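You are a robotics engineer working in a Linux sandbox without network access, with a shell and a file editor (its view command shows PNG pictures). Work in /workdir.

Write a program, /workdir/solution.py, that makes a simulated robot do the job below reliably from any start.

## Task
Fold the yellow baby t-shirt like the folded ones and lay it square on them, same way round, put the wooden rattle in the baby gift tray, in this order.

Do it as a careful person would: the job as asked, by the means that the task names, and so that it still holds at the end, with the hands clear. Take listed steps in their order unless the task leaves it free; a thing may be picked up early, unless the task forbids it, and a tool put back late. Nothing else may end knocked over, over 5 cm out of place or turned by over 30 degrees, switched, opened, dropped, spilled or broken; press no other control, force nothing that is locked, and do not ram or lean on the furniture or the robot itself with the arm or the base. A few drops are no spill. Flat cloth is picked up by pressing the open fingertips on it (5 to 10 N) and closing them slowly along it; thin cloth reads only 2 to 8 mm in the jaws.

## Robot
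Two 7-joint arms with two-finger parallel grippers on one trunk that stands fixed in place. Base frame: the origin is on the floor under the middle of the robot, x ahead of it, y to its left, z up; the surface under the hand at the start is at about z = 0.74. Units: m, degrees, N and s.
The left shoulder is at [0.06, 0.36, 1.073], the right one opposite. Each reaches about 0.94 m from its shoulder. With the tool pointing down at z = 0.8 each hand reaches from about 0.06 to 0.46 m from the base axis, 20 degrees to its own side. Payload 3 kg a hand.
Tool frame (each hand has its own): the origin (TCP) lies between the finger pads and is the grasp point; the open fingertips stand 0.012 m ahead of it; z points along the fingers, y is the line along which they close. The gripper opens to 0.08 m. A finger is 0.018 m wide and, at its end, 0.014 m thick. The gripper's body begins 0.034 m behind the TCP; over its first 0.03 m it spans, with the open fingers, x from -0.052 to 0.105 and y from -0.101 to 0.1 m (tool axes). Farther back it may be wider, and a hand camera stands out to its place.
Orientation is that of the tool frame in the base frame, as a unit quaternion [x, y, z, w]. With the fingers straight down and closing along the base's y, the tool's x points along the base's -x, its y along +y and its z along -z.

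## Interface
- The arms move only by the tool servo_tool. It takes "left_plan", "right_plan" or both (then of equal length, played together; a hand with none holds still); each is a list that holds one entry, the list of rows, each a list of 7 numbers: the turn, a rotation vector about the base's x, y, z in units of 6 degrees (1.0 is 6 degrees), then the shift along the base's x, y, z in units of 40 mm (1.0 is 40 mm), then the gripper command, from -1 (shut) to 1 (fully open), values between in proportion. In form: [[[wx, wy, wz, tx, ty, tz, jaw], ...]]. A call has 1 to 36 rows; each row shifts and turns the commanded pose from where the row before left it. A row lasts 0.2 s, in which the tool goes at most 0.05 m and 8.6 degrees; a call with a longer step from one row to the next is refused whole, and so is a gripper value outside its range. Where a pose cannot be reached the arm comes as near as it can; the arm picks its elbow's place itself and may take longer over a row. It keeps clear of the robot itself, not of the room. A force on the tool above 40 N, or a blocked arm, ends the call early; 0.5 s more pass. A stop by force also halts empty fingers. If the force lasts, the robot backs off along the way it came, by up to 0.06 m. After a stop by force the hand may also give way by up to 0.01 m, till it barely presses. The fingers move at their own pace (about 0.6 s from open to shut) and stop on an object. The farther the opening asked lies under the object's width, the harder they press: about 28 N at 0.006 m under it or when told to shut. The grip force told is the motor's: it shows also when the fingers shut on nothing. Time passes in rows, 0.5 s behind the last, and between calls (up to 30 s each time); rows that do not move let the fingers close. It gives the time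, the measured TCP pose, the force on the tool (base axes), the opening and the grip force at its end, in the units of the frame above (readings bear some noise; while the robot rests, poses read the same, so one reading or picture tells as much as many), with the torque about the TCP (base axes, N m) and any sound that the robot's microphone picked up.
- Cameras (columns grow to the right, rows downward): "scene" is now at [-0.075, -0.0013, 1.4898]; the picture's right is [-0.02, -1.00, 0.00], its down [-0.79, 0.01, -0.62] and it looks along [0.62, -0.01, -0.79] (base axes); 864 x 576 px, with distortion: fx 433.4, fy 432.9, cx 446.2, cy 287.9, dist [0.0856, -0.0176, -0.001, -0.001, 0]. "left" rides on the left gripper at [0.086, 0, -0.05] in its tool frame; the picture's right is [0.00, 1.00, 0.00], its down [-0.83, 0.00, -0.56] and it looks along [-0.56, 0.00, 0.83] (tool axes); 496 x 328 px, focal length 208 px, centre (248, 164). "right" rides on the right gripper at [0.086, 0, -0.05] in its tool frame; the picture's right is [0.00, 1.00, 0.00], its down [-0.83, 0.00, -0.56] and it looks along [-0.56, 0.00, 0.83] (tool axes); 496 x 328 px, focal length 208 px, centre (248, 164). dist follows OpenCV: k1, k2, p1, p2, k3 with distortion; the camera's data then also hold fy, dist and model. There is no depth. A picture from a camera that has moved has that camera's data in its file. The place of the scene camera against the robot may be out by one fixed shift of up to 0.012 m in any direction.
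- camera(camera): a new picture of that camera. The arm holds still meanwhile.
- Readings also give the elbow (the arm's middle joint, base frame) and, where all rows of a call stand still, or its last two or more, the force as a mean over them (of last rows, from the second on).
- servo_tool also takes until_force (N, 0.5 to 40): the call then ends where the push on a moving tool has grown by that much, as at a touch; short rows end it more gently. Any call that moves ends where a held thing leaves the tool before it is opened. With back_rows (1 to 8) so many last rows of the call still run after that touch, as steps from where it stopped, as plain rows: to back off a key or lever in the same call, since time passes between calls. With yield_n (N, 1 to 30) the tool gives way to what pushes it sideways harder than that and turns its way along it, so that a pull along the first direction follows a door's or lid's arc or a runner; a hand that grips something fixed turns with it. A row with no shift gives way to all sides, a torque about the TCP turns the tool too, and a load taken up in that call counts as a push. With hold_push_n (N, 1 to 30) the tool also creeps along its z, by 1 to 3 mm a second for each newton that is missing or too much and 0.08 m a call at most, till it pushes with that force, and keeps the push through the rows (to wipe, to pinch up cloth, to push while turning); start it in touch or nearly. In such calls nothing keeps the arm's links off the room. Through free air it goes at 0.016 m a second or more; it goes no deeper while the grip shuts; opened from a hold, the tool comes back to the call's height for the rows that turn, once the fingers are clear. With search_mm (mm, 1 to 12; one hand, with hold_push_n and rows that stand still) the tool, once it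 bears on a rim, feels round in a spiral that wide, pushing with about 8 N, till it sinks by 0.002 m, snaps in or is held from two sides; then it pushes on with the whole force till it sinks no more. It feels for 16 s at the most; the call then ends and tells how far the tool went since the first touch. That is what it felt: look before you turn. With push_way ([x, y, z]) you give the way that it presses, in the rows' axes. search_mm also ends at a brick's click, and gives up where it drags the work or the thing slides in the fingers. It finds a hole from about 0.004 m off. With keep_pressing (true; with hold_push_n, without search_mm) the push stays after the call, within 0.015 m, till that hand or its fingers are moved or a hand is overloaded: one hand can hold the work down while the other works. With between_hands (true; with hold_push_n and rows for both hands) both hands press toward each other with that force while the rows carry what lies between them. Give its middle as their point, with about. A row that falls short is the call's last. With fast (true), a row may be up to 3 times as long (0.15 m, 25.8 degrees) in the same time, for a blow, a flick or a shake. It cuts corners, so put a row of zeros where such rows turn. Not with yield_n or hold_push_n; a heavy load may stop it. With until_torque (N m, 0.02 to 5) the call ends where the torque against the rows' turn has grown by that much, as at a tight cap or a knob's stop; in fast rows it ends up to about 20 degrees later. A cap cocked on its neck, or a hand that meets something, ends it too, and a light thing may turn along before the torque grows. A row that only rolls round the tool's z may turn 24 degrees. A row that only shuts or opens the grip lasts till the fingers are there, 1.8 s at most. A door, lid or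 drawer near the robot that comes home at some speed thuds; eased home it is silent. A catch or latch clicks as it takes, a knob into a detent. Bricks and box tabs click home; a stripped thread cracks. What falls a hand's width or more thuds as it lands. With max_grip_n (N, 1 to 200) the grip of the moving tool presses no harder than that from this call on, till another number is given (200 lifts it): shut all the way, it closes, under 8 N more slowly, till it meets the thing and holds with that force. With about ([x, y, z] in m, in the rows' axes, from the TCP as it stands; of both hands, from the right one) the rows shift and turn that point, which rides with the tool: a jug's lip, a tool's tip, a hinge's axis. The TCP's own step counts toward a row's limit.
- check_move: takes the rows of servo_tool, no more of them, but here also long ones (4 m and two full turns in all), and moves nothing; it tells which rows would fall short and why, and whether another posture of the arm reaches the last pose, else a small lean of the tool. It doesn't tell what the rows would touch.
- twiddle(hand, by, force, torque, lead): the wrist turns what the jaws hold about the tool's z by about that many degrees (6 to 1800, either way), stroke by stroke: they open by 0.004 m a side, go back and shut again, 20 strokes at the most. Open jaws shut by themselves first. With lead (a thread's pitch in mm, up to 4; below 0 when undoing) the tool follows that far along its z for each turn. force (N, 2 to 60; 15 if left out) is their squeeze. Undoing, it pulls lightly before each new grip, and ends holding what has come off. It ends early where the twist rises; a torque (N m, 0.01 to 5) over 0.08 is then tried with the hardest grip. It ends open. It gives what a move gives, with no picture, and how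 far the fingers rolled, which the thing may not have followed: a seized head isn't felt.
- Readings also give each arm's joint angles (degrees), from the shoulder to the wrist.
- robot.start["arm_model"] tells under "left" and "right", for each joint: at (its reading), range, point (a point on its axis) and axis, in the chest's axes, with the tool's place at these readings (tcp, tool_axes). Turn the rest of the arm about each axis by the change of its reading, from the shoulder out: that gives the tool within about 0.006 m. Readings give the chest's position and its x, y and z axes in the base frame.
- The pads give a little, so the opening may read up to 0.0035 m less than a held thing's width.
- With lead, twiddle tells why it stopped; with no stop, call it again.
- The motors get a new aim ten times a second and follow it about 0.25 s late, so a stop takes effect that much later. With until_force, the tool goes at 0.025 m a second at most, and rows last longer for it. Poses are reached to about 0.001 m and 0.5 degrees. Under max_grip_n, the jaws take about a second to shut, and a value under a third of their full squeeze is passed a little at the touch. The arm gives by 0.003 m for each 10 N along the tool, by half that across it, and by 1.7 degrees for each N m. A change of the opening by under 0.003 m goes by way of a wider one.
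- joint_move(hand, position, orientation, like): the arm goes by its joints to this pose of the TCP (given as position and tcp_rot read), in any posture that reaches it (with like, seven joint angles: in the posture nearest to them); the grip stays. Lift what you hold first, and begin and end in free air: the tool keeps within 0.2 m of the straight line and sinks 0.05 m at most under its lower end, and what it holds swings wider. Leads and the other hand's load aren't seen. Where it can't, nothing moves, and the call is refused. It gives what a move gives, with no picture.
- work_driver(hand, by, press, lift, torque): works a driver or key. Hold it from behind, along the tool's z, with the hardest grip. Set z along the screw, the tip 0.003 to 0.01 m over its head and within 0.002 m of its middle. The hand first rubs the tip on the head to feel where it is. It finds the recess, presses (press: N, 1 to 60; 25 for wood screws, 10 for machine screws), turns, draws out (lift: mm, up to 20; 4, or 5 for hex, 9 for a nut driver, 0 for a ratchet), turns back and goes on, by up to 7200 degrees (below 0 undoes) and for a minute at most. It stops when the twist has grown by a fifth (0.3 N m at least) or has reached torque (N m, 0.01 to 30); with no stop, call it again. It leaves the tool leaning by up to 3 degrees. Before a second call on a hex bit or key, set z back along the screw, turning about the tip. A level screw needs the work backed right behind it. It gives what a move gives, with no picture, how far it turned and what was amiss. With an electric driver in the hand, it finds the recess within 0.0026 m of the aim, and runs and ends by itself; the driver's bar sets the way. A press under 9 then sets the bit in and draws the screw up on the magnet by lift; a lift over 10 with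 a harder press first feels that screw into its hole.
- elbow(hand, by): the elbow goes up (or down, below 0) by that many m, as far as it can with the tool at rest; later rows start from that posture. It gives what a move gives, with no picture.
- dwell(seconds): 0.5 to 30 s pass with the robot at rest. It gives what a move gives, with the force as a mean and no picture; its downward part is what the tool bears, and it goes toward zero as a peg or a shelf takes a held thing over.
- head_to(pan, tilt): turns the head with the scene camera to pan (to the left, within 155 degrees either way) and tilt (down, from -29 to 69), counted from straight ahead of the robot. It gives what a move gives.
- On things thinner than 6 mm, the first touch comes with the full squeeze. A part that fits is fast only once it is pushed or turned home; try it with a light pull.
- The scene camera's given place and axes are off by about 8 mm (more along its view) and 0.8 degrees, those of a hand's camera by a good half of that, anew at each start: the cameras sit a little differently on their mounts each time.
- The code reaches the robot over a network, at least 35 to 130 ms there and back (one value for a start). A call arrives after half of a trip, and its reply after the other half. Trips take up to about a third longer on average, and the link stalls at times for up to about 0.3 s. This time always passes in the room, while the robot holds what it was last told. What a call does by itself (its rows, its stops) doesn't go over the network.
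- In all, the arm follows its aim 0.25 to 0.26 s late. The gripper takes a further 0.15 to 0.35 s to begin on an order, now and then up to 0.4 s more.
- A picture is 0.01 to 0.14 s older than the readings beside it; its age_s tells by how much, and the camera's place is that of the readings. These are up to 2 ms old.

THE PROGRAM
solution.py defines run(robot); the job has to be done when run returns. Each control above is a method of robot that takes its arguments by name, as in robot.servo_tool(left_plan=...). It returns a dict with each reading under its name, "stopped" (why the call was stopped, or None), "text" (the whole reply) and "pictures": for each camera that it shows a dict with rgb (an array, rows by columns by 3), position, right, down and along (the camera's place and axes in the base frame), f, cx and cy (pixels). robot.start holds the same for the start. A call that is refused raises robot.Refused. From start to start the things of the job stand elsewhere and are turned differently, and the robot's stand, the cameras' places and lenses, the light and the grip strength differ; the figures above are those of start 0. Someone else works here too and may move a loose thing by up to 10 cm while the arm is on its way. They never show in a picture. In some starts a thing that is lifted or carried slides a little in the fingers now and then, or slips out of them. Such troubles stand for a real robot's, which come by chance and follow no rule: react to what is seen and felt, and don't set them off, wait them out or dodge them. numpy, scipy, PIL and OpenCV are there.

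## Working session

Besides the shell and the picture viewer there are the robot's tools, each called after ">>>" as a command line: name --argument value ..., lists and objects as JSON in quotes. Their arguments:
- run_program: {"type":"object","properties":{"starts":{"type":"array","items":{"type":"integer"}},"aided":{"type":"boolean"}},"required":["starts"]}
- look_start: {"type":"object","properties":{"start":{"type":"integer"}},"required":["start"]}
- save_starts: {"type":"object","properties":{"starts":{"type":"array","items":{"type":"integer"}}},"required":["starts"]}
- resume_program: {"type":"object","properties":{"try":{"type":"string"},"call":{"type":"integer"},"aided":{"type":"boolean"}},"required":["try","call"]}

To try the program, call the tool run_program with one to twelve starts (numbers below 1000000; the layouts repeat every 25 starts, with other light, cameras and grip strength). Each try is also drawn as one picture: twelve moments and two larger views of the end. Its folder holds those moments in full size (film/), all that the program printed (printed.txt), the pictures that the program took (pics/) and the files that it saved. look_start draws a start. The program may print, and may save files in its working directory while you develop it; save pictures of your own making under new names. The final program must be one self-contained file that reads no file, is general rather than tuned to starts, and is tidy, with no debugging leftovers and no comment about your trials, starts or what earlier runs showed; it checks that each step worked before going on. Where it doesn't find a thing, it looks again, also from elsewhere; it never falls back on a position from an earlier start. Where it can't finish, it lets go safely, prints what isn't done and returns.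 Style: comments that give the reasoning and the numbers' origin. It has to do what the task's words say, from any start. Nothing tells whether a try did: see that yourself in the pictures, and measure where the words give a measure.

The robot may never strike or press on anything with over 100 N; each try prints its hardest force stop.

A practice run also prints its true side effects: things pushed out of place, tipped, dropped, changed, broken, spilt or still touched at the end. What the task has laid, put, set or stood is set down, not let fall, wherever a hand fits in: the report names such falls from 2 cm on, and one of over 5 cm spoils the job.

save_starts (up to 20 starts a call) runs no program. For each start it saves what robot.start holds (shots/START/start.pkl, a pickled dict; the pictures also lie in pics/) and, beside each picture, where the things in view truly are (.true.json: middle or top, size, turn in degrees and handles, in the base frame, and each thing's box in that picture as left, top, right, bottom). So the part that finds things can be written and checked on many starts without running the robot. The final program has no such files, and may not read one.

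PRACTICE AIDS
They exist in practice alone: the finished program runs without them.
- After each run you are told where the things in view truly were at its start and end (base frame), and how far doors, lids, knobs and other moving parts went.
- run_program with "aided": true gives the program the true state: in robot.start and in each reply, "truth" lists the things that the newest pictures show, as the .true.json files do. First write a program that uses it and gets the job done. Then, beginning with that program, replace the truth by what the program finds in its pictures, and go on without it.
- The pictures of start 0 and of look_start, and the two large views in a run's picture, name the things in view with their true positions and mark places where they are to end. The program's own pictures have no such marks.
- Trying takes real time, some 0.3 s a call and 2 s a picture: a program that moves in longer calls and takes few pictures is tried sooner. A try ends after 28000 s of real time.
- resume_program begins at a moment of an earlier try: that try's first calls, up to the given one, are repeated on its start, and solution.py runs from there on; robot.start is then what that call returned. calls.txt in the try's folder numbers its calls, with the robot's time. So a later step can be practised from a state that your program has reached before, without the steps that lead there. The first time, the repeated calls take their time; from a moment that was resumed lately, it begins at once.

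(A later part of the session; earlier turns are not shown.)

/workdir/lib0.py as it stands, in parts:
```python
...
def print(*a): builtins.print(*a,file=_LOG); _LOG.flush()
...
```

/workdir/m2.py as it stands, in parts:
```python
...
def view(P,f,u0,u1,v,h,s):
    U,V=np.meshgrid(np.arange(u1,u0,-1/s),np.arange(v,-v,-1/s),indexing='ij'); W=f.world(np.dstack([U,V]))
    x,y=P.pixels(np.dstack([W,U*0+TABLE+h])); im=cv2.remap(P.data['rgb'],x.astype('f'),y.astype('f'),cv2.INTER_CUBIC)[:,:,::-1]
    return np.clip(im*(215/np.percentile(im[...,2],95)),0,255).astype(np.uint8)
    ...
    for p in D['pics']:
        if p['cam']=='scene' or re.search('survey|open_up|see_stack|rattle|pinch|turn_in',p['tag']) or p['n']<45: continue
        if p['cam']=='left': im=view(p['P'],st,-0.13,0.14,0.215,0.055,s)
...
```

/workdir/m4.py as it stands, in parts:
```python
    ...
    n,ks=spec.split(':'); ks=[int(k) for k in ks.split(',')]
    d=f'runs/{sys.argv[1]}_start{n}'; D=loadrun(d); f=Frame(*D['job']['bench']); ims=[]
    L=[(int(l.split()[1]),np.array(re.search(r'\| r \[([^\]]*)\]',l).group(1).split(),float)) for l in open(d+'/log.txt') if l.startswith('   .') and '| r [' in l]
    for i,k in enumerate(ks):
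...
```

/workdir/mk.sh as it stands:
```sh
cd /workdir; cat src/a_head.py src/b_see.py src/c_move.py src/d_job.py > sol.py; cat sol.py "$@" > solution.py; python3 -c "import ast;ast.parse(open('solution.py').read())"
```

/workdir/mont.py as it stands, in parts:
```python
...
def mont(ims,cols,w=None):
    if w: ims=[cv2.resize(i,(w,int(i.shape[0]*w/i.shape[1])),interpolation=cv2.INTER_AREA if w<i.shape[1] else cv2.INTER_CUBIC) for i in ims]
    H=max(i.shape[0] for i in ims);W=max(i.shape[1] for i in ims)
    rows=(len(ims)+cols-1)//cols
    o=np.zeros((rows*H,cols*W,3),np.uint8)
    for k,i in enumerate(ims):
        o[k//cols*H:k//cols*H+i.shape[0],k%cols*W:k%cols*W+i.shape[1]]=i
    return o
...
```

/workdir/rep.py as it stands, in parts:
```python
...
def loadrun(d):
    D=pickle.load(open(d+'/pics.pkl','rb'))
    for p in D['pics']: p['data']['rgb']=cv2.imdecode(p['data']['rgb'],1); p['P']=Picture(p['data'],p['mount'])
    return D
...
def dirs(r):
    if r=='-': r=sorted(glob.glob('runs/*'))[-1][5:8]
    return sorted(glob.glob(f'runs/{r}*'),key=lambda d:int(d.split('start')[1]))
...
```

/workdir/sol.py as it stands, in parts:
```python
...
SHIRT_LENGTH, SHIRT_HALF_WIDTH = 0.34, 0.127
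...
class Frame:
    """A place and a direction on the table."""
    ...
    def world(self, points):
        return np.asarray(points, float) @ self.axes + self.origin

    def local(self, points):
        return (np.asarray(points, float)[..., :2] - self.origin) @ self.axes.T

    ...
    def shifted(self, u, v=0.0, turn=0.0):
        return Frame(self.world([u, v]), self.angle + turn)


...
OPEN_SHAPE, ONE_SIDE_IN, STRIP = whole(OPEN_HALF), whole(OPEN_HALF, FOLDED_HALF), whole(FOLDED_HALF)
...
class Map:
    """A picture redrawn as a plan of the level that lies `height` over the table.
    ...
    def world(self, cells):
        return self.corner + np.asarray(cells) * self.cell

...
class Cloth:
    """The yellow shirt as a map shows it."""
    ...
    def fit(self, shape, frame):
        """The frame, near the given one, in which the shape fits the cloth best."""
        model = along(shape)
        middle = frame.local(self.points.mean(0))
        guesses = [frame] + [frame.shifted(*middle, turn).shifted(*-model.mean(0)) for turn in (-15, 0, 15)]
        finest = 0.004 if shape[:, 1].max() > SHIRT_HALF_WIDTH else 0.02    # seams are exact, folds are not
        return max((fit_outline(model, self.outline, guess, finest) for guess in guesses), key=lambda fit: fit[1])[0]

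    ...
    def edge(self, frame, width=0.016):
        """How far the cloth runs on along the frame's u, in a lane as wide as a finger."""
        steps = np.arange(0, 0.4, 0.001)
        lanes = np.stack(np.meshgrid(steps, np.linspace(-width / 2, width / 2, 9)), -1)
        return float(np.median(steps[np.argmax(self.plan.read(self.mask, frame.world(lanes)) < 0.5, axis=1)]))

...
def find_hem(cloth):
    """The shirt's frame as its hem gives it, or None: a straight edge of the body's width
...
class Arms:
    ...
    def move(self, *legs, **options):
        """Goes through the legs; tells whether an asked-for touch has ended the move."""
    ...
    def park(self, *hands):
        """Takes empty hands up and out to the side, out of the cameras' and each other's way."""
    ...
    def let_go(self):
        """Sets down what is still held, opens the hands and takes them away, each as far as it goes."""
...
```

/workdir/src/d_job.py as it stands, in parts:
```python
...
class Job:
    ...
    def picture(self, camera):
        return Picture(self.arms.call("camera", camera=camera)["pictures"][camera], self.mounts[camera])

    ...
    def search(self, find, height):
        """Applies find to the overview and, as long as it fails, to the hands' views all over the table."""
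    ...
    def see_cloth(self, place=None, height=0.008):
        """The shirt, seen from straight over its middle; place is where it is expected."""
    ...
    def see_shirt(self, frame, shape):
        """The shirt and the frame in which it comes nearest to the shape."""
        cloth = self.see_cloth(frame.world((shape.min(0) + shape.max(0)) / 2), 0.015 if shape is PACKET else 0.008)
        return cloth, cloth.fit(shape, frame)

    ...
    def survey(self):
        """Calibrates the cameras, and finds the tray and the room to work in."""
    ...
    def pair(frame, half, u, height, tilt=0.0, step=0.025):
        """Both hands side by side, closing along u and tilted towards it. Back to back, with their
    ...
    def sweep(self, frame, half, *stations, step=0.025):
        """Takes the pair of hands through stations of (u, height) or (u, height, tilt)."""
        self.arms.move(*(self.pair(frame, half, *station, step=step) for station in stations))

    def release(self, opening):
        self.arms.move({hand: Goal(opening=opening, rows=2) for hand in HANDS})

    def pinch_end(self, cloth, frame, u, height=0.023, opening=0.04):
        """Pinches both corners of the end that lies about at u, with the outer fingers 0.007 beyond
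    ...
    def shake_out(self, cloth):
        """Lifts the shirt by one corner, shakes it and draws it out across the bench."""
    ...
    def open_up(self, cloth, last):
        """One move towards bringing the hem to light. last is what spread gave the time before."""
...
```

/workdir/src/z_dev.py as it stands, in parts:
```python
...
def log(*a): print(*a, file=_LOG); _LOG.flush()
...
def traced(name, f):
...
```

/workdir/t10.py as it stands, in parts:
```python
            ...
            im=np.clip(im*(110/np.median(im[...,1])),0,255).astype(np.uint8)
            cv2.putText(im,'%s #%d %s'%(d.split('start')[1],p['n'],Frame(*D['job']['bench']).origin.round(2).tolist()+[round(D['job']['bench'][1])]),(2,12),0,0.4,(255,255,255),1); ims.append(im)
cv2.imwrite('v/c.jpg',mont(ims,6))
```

View /workdir/v/a.jpg

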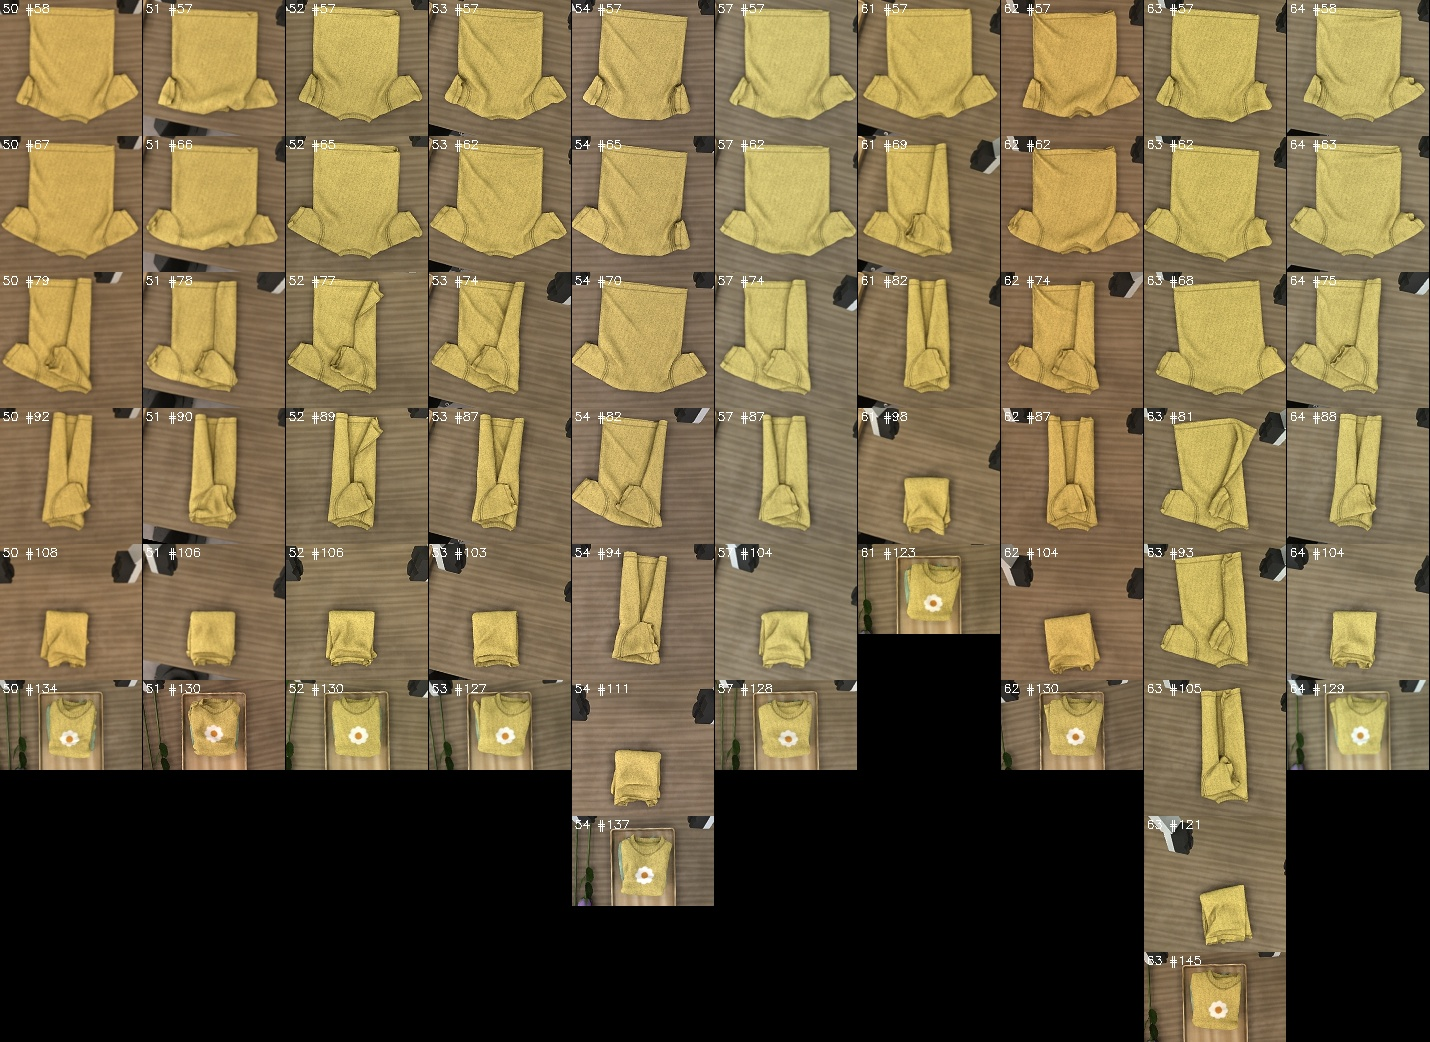

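View /workdir/v/c.jpg

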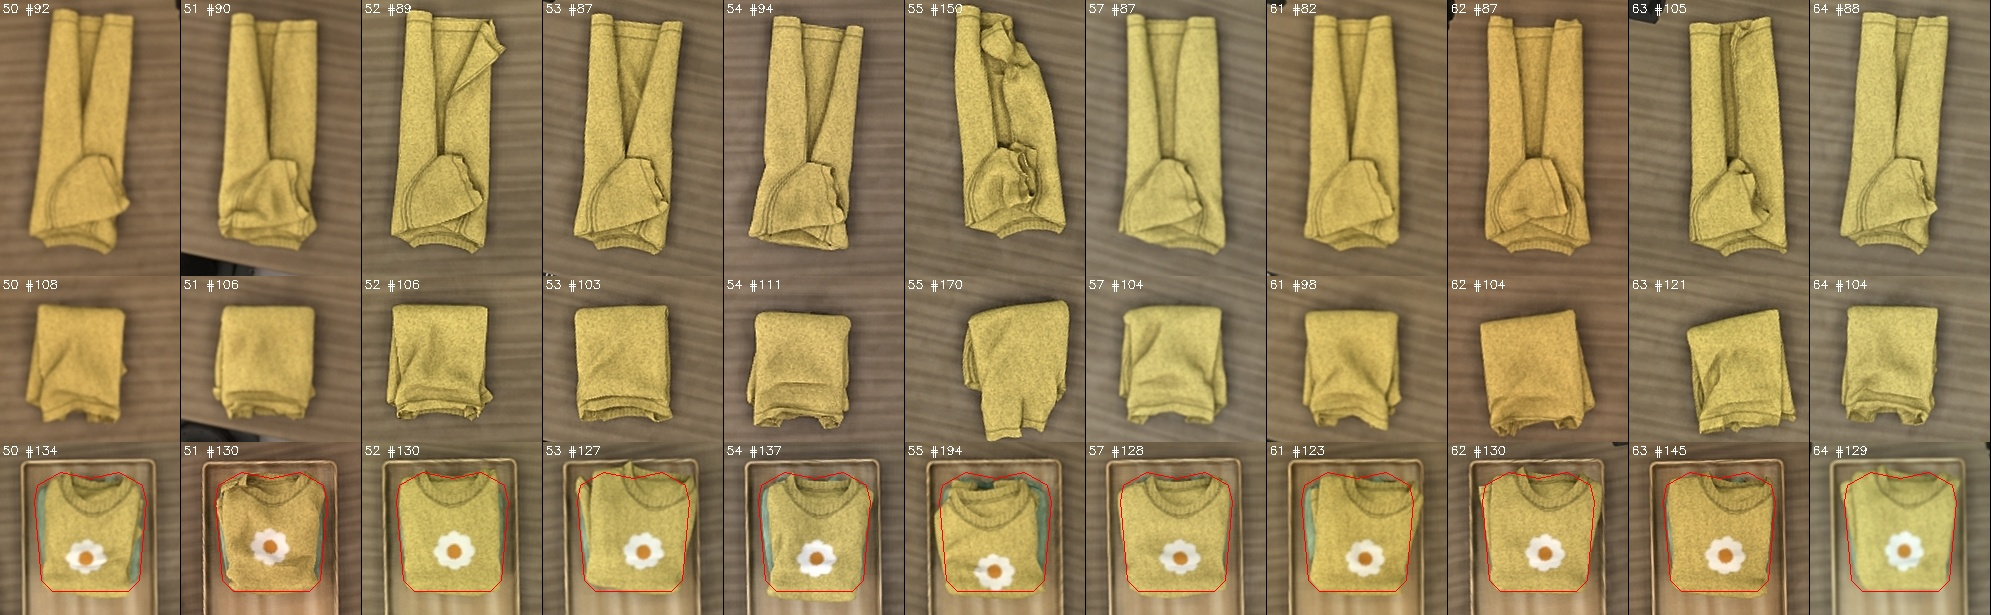

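```bash
cd /workdir && cat > t15.py <<'E'
# mid-fold depth against the fold's final place
from m2 import *
ims=[]
for d in dirs(sys.argv[1]):
    D=loadrun(d); f=Frame(*D['job']['bench']); o=[]
    L={int(l.split()[1]):np.array(re.search(r'\| r \[([^\]]*)\]',l).group(1).split(),float) for l in open(d+'/log.txt') if l.startswith('   .') and '| r [' in l}
    ps=[p for p in D['pics'] if p['cam']=='right' and not re.search('survey|open_up|see_stack|rattle|pinch',p['tag']) and p['n']>45]
    for i,p in enumerate(ps):
        if not p['tag'].endswith('turn_in'): continue
        c0,c1=(Cloth(Map(q['P'],0.008,f.world([0.15,0]),0.3)) for q in (ps[i-1],ps[i+1]))
        f=c0.fit(OPEN_SHAPE if c0.area>0.08 else ONE_SIDE_IN,f)
        s0,h,e=(f.local(L[p['n']+k]) for k in (-2,-1,1)); side=np.sign(s0[1])
        u=h[0]-0.005; lane=f.shifted(u,side*0.05,side*90)
        dep=0.05+Cloth(Map(p['P'],0.012,lane.origin,0.15,wood=c0.plan.wood)).edge(lane,0.03)
        fin=[0.03+c1.edge(f.shifted(a,side*0.03,side*90),0.03) for a in (0.05,0.1,0.17,0.3)]
        oth=[c1.edge(f.shifted(0.18,0,-side*90),0.03)-c0.edge(f.shifted(0.18,0,-side*90),0.03)]
        o.append('%+d from %d at %d dep %d go %d -> %s drag %d'%(side,1e3*side*s0[1],1e3*side*h[1],1e3*dep,1e3*side*(h[1]-e[1]),np.round(1e3*np.array(fin)).astype(int),1e3*oth[0]))
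        if len(ims)<8: ims.append(cv2.resize(p['data']['rgb'][:,:,::-1],None,fx=0.8,fy=0.8))
    print(d[-2:],' | '.join(o))
cv2.imwrite('v/b.jpg',mont(ims,4))
E
python3 t15.py 040; cat > m5.py <<'E'
# all overhead pictures of some starts in rows
from m2 import *
s=int(sys.argv[2]); ims=[]
for n in sys.argv[3].split(','):
    d=f'runs/{sys.argv[1]}_start{n}'; D=loadrun(d); b=Frame(*D['job']['bench']); lo,hi=(int(a) for a in (sys.argv[4:6] or (20,999)))
    acts=[(int(l.split()[1]),l.split()[2]) for l in open(d+'/log.txt') if l.startswith('>')]
    for p in D['pics']:
        if p['cam']!='right' or re.search('survey|open_up|see_stack|rattle|pinch|turn_in',p['tag']) or not lo<=p['n']<=hi: continue
        im=view(p['P'],b,-0.08,0.44,0.27,0.008,s); a=[x for k,x in acts if k<p['n']]
        cv2.putText(im,'%s #%d %s'%(n,p['n'],a[-1] if a else ''),(2,12),0,0.4,(255,255,255),1); ims.append(im)
cv2.imwrite('v/c.jpg',mont(ims,min(len(ims),1980//ims[0].shape[1])))
E
python3 m5.py 040 360 55,56 35 175
```

```text
50 -1 from 179 at 11 dep 102 go 53 -> [65 64 60 58] drag 0 | +1 from 171 at 17 dep 104 go 49 -> [74 68 63 58] drag -4
51 -1 from 172 at 16 dep 126 go 49 -> [77 68 70 65] drag 1 | +1 from 174 at 13 dep 112 go 48 -> [70 69 64 59] drag 0
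52 -1 from 174 at 14 dep 95 go 42 -> [69 67 63 73] drag 0 | +1 from 173 at 15 dep 93 go 41 -> [73 70 68 66] drag 1
53 -1 from 176 at 15 dep 97 go 48 -> [67 66 62 66] drag 0 | +1 from 168 at 18 dep 98 go 50 -> [71 64 65 67] drag 0
54 -1 from 178 at 14 dep 97 go 44 -> [77 71 67 66] drag -2 | +1 from 172 at 16 dep 98 go 50 -> [69 63 61 62] drag 0
55 -1 from 156 at 24 dep 80 go 19 -> [75 72 71 95] drag -8 | -1 from 77 at 46 dep 85 go 26 -> [71 71 73 38] drag -3 | +1 from 170 at 21 dep 107 go 47 -> [79 72 68 66] drag 0
56 -1 from 156 at 26 dep 82 go 17 -> [36 41 39 81] drag -7 | -1 from 84 at 45 dep 67 go -14 -> [30 39 51 72] drag -2 | +1 from 174 at 12 dep 133 go 45 -> [75 72 69 62] drag -4
57 -1 from 176 at 15 dep 98 go 49 -> [72 65 62 58] drag 2 | +1 from 167 at 19 dep 106 go 50 -> [80 71 67 67] drag 1
61 -1 from 173 at 15 dep 100 go 49 -> [67 62 61 54] drag 2 | +1 from 167 at 19 dep 101 go 46 -> [71 67 64 62] drag 2
62 -1 from 171 at 18 dep 102 go 52 -> [75 66 63 60] drag 1 | +1 from 172 at 14 dep 103 go 47 -> [79 75 70 70] drag 0
63 -1 from 165 at 22 dep 83 go 22 -> [ 75  74  70 114] drag -8 | -1 from 101 at 49 dep 75 go -10 -> [67 71 75 78] drag -1 | +1 from 168 at 19 dep 110 go 47 -> [76 70 62 53] drag 0
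64 -1 from 177 at 13 dep 96 go 48 -> [63 65 63 65] drag 0 | +1 from 169 at 18 dep 102 go 48 -> [76 68 62 56] drag -1
```

View /workdir/v/b.jpg

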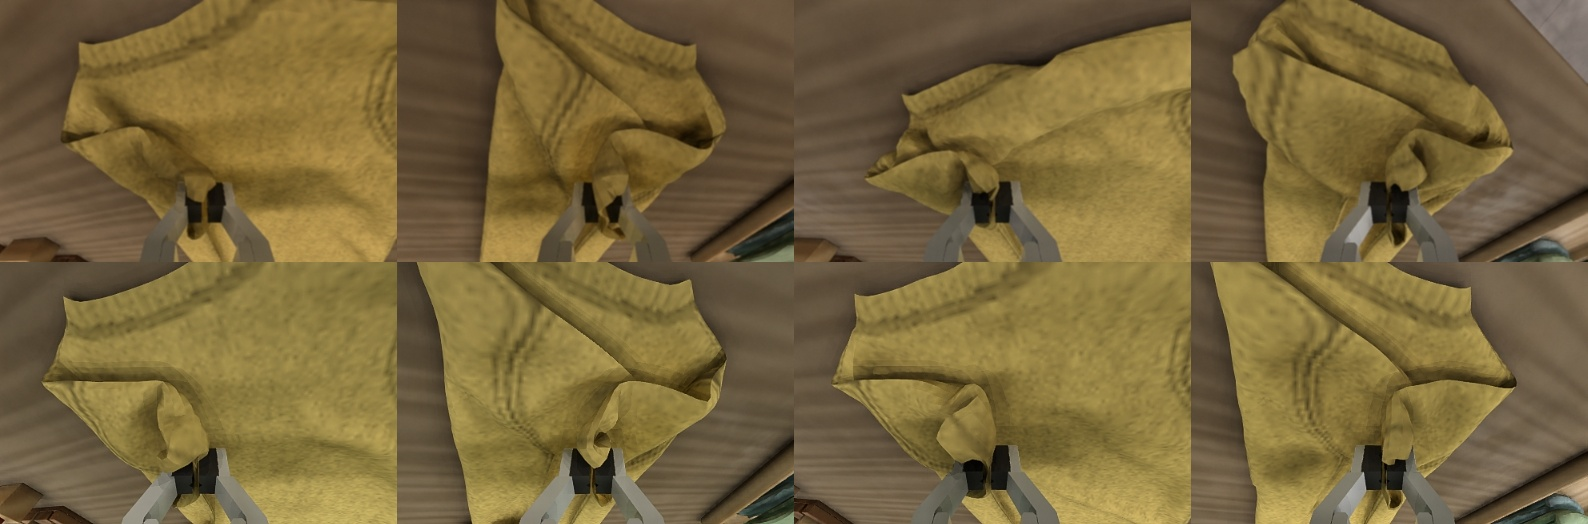

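View /workdir/v/c.jpg

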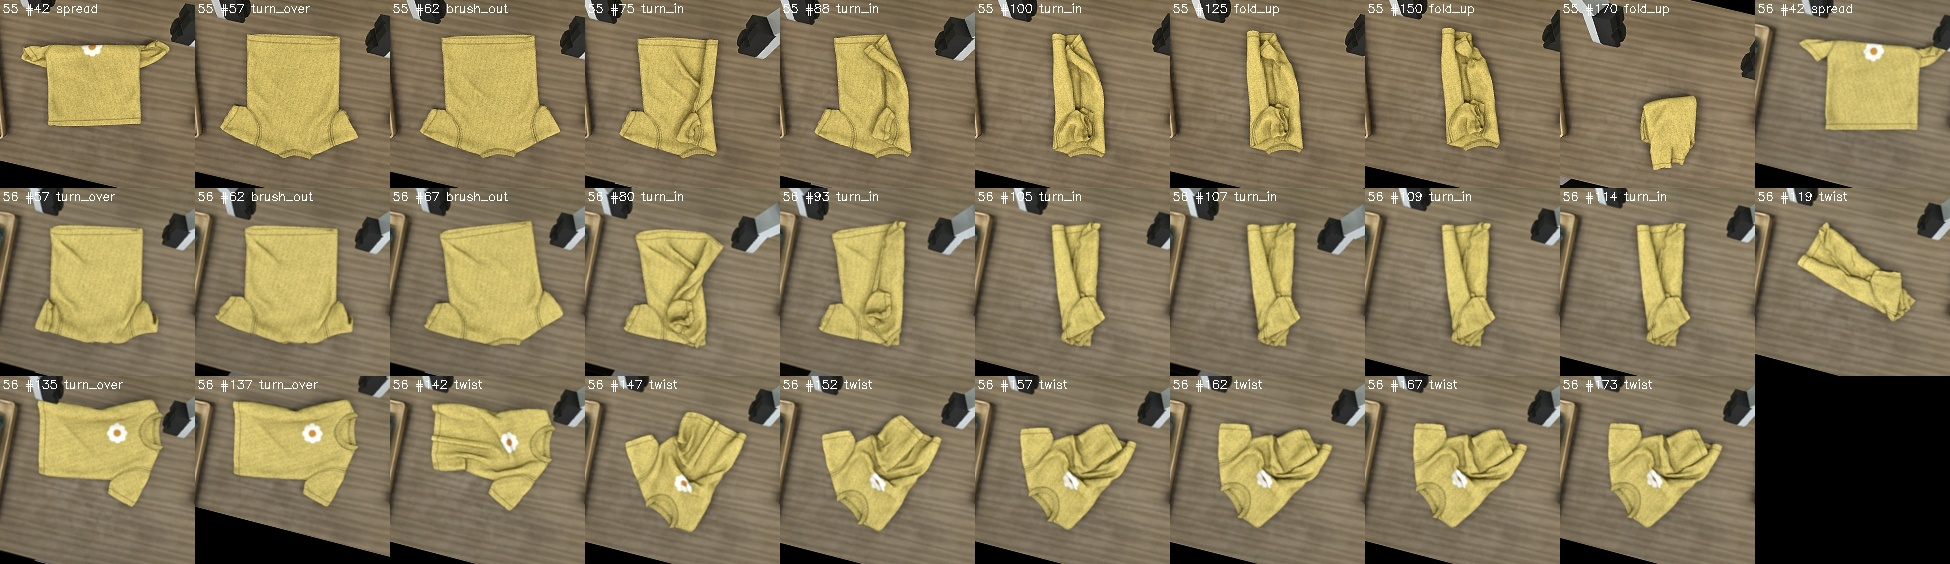

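```bash
cd /workdir && cp -r src old/src_040 && cat > x.py <<'E'

def turn_over(self, cloth, frame, lat=0.08):
    hem, half = self.pinch_end(cloth, frame, SHIRT_LENGTH)
    self.sweep(hem, half, (-0.026, 0.06))
    half += 0.002
    b = self.bench
    def go(*st, step=0.03): self.arms.move(*(self.pair(b.shifted(0, v), half, u, h, step=step) for u, v, h in st))
    go((0.2, 0, 0.24), (0.15, 0, 0.375), step=0.035)
    _STK.append('hang'); self.picture('scene'); _STK.pop()
    go((-0.035, -lat, 0.38), step=0.035)
    go((-0.025, -lat, 0.335), (0.035, -0.75 * lat, 0.27), (0.085, 0.2 * lat, 0.225), (0.25, 0, 0.06), (0.312, 0, 0.024))
    self.release(0.02)
    self.sweep(self.bench, half, (0.355, 0.021), step=0.012)
    self.sweep(self.bench, half, (0.34, 0.16), step=0.04)
    return self.see_shirt(self.bench, OPEN_SHAPE)
Job.turn_over = traced('turn_over', turn_over)
def _run(robot):
    job = Job(robot); job.survey()
    cloth = job.see_cloth(); job.open_up(cloth, None)
    cloth = job.see_cloth(job.spread_bench.world([0.2, 0]))
    cloth, frame = job.turn_over(cloth, find_hem(cloth))
    last = None
    for k in range(3):
        try:
            if k == 0: job.shake_out(cloth)
            else: last = job.open_up(cloth, last)
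        except Trouble: job.arms.let_go()
        cloth = job.see_cloth(job.spread_bench.world([0.2, 0]))
    job.arms.park()
E
bash mk.sh src/z_dev.py x.py; grep -h "bench" runs/040*/log.txt | cut -c1-100
```

```text
  bench F(0.345,-0.180,0.0) F(0.345,-0.180,0.0) stack F(0.536,0.194,-1.9) tray F(0.482,0.197,-0.9)
  bench F(0.409,-0.205,12.0) F(0.419,-0.254,12.0) stack F(0.636,0.181,-7.3) tray F(0.582,0.189,-6.3)
  bench F(0.360,-0.080,0.0) F(0.360,-0.080,0.0) stack F(0.536,0.296,7.4) tray F(0.482,0.290,8.4)
  bench F(0.347,-0.319,15.0) F(0.362,-0.377,15.0) stack F(0.536,0.077,-6.5) tray F(0.483,0.084,-5.5)
  bench F(0.340,-0.200,1.5) F(0.340,-0.200,1.5) stack F(0.530,0.182,2.8) tray F(0.476,0.181,3.8)
  bench F(0.346,-0.314,13.5) F(0.346,-0.314,13.5) stack F(0.521,0.120,19.5) tray F(0.470,0.103,20.5)
  bench F(0.347,-0.319,15.0) F(0.357,-0.358,15.0) stack F(0.517,0.085,3.1) tray F(0.463,0.083,4.1)
  bench F(0.347,-0.359,18.0) F(0.364,-0.412,18.0) stack F(0.506,0.045,2.0) tray F(0.452,0.044,3.0)
  bench F(0.347,-0.339,16.5) F(0.367,-0.406,16.5) stack F(0.528,0.051,-3.1) tray F(0.474,0.055,-2.1)
  bench F(0.331,-0.254,6.0) F(0.334,-0.279,6.0) stack F(0.507,0.128,-8.5) tray F(0.454,0.138,-8.5)
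  bench F(0.343,-0.300,12.0) F(0.349,-0.329,12.0) stack F(0.477,0.098,-3.3) tray F(0.423,0.102,-2.3)
  bench F(0.343,-0.285,10.5) F(0.346,-0.300,10.5) stack F(0.522,0.114,-1.7) tray F(0.468,0.117,-0.7)
```

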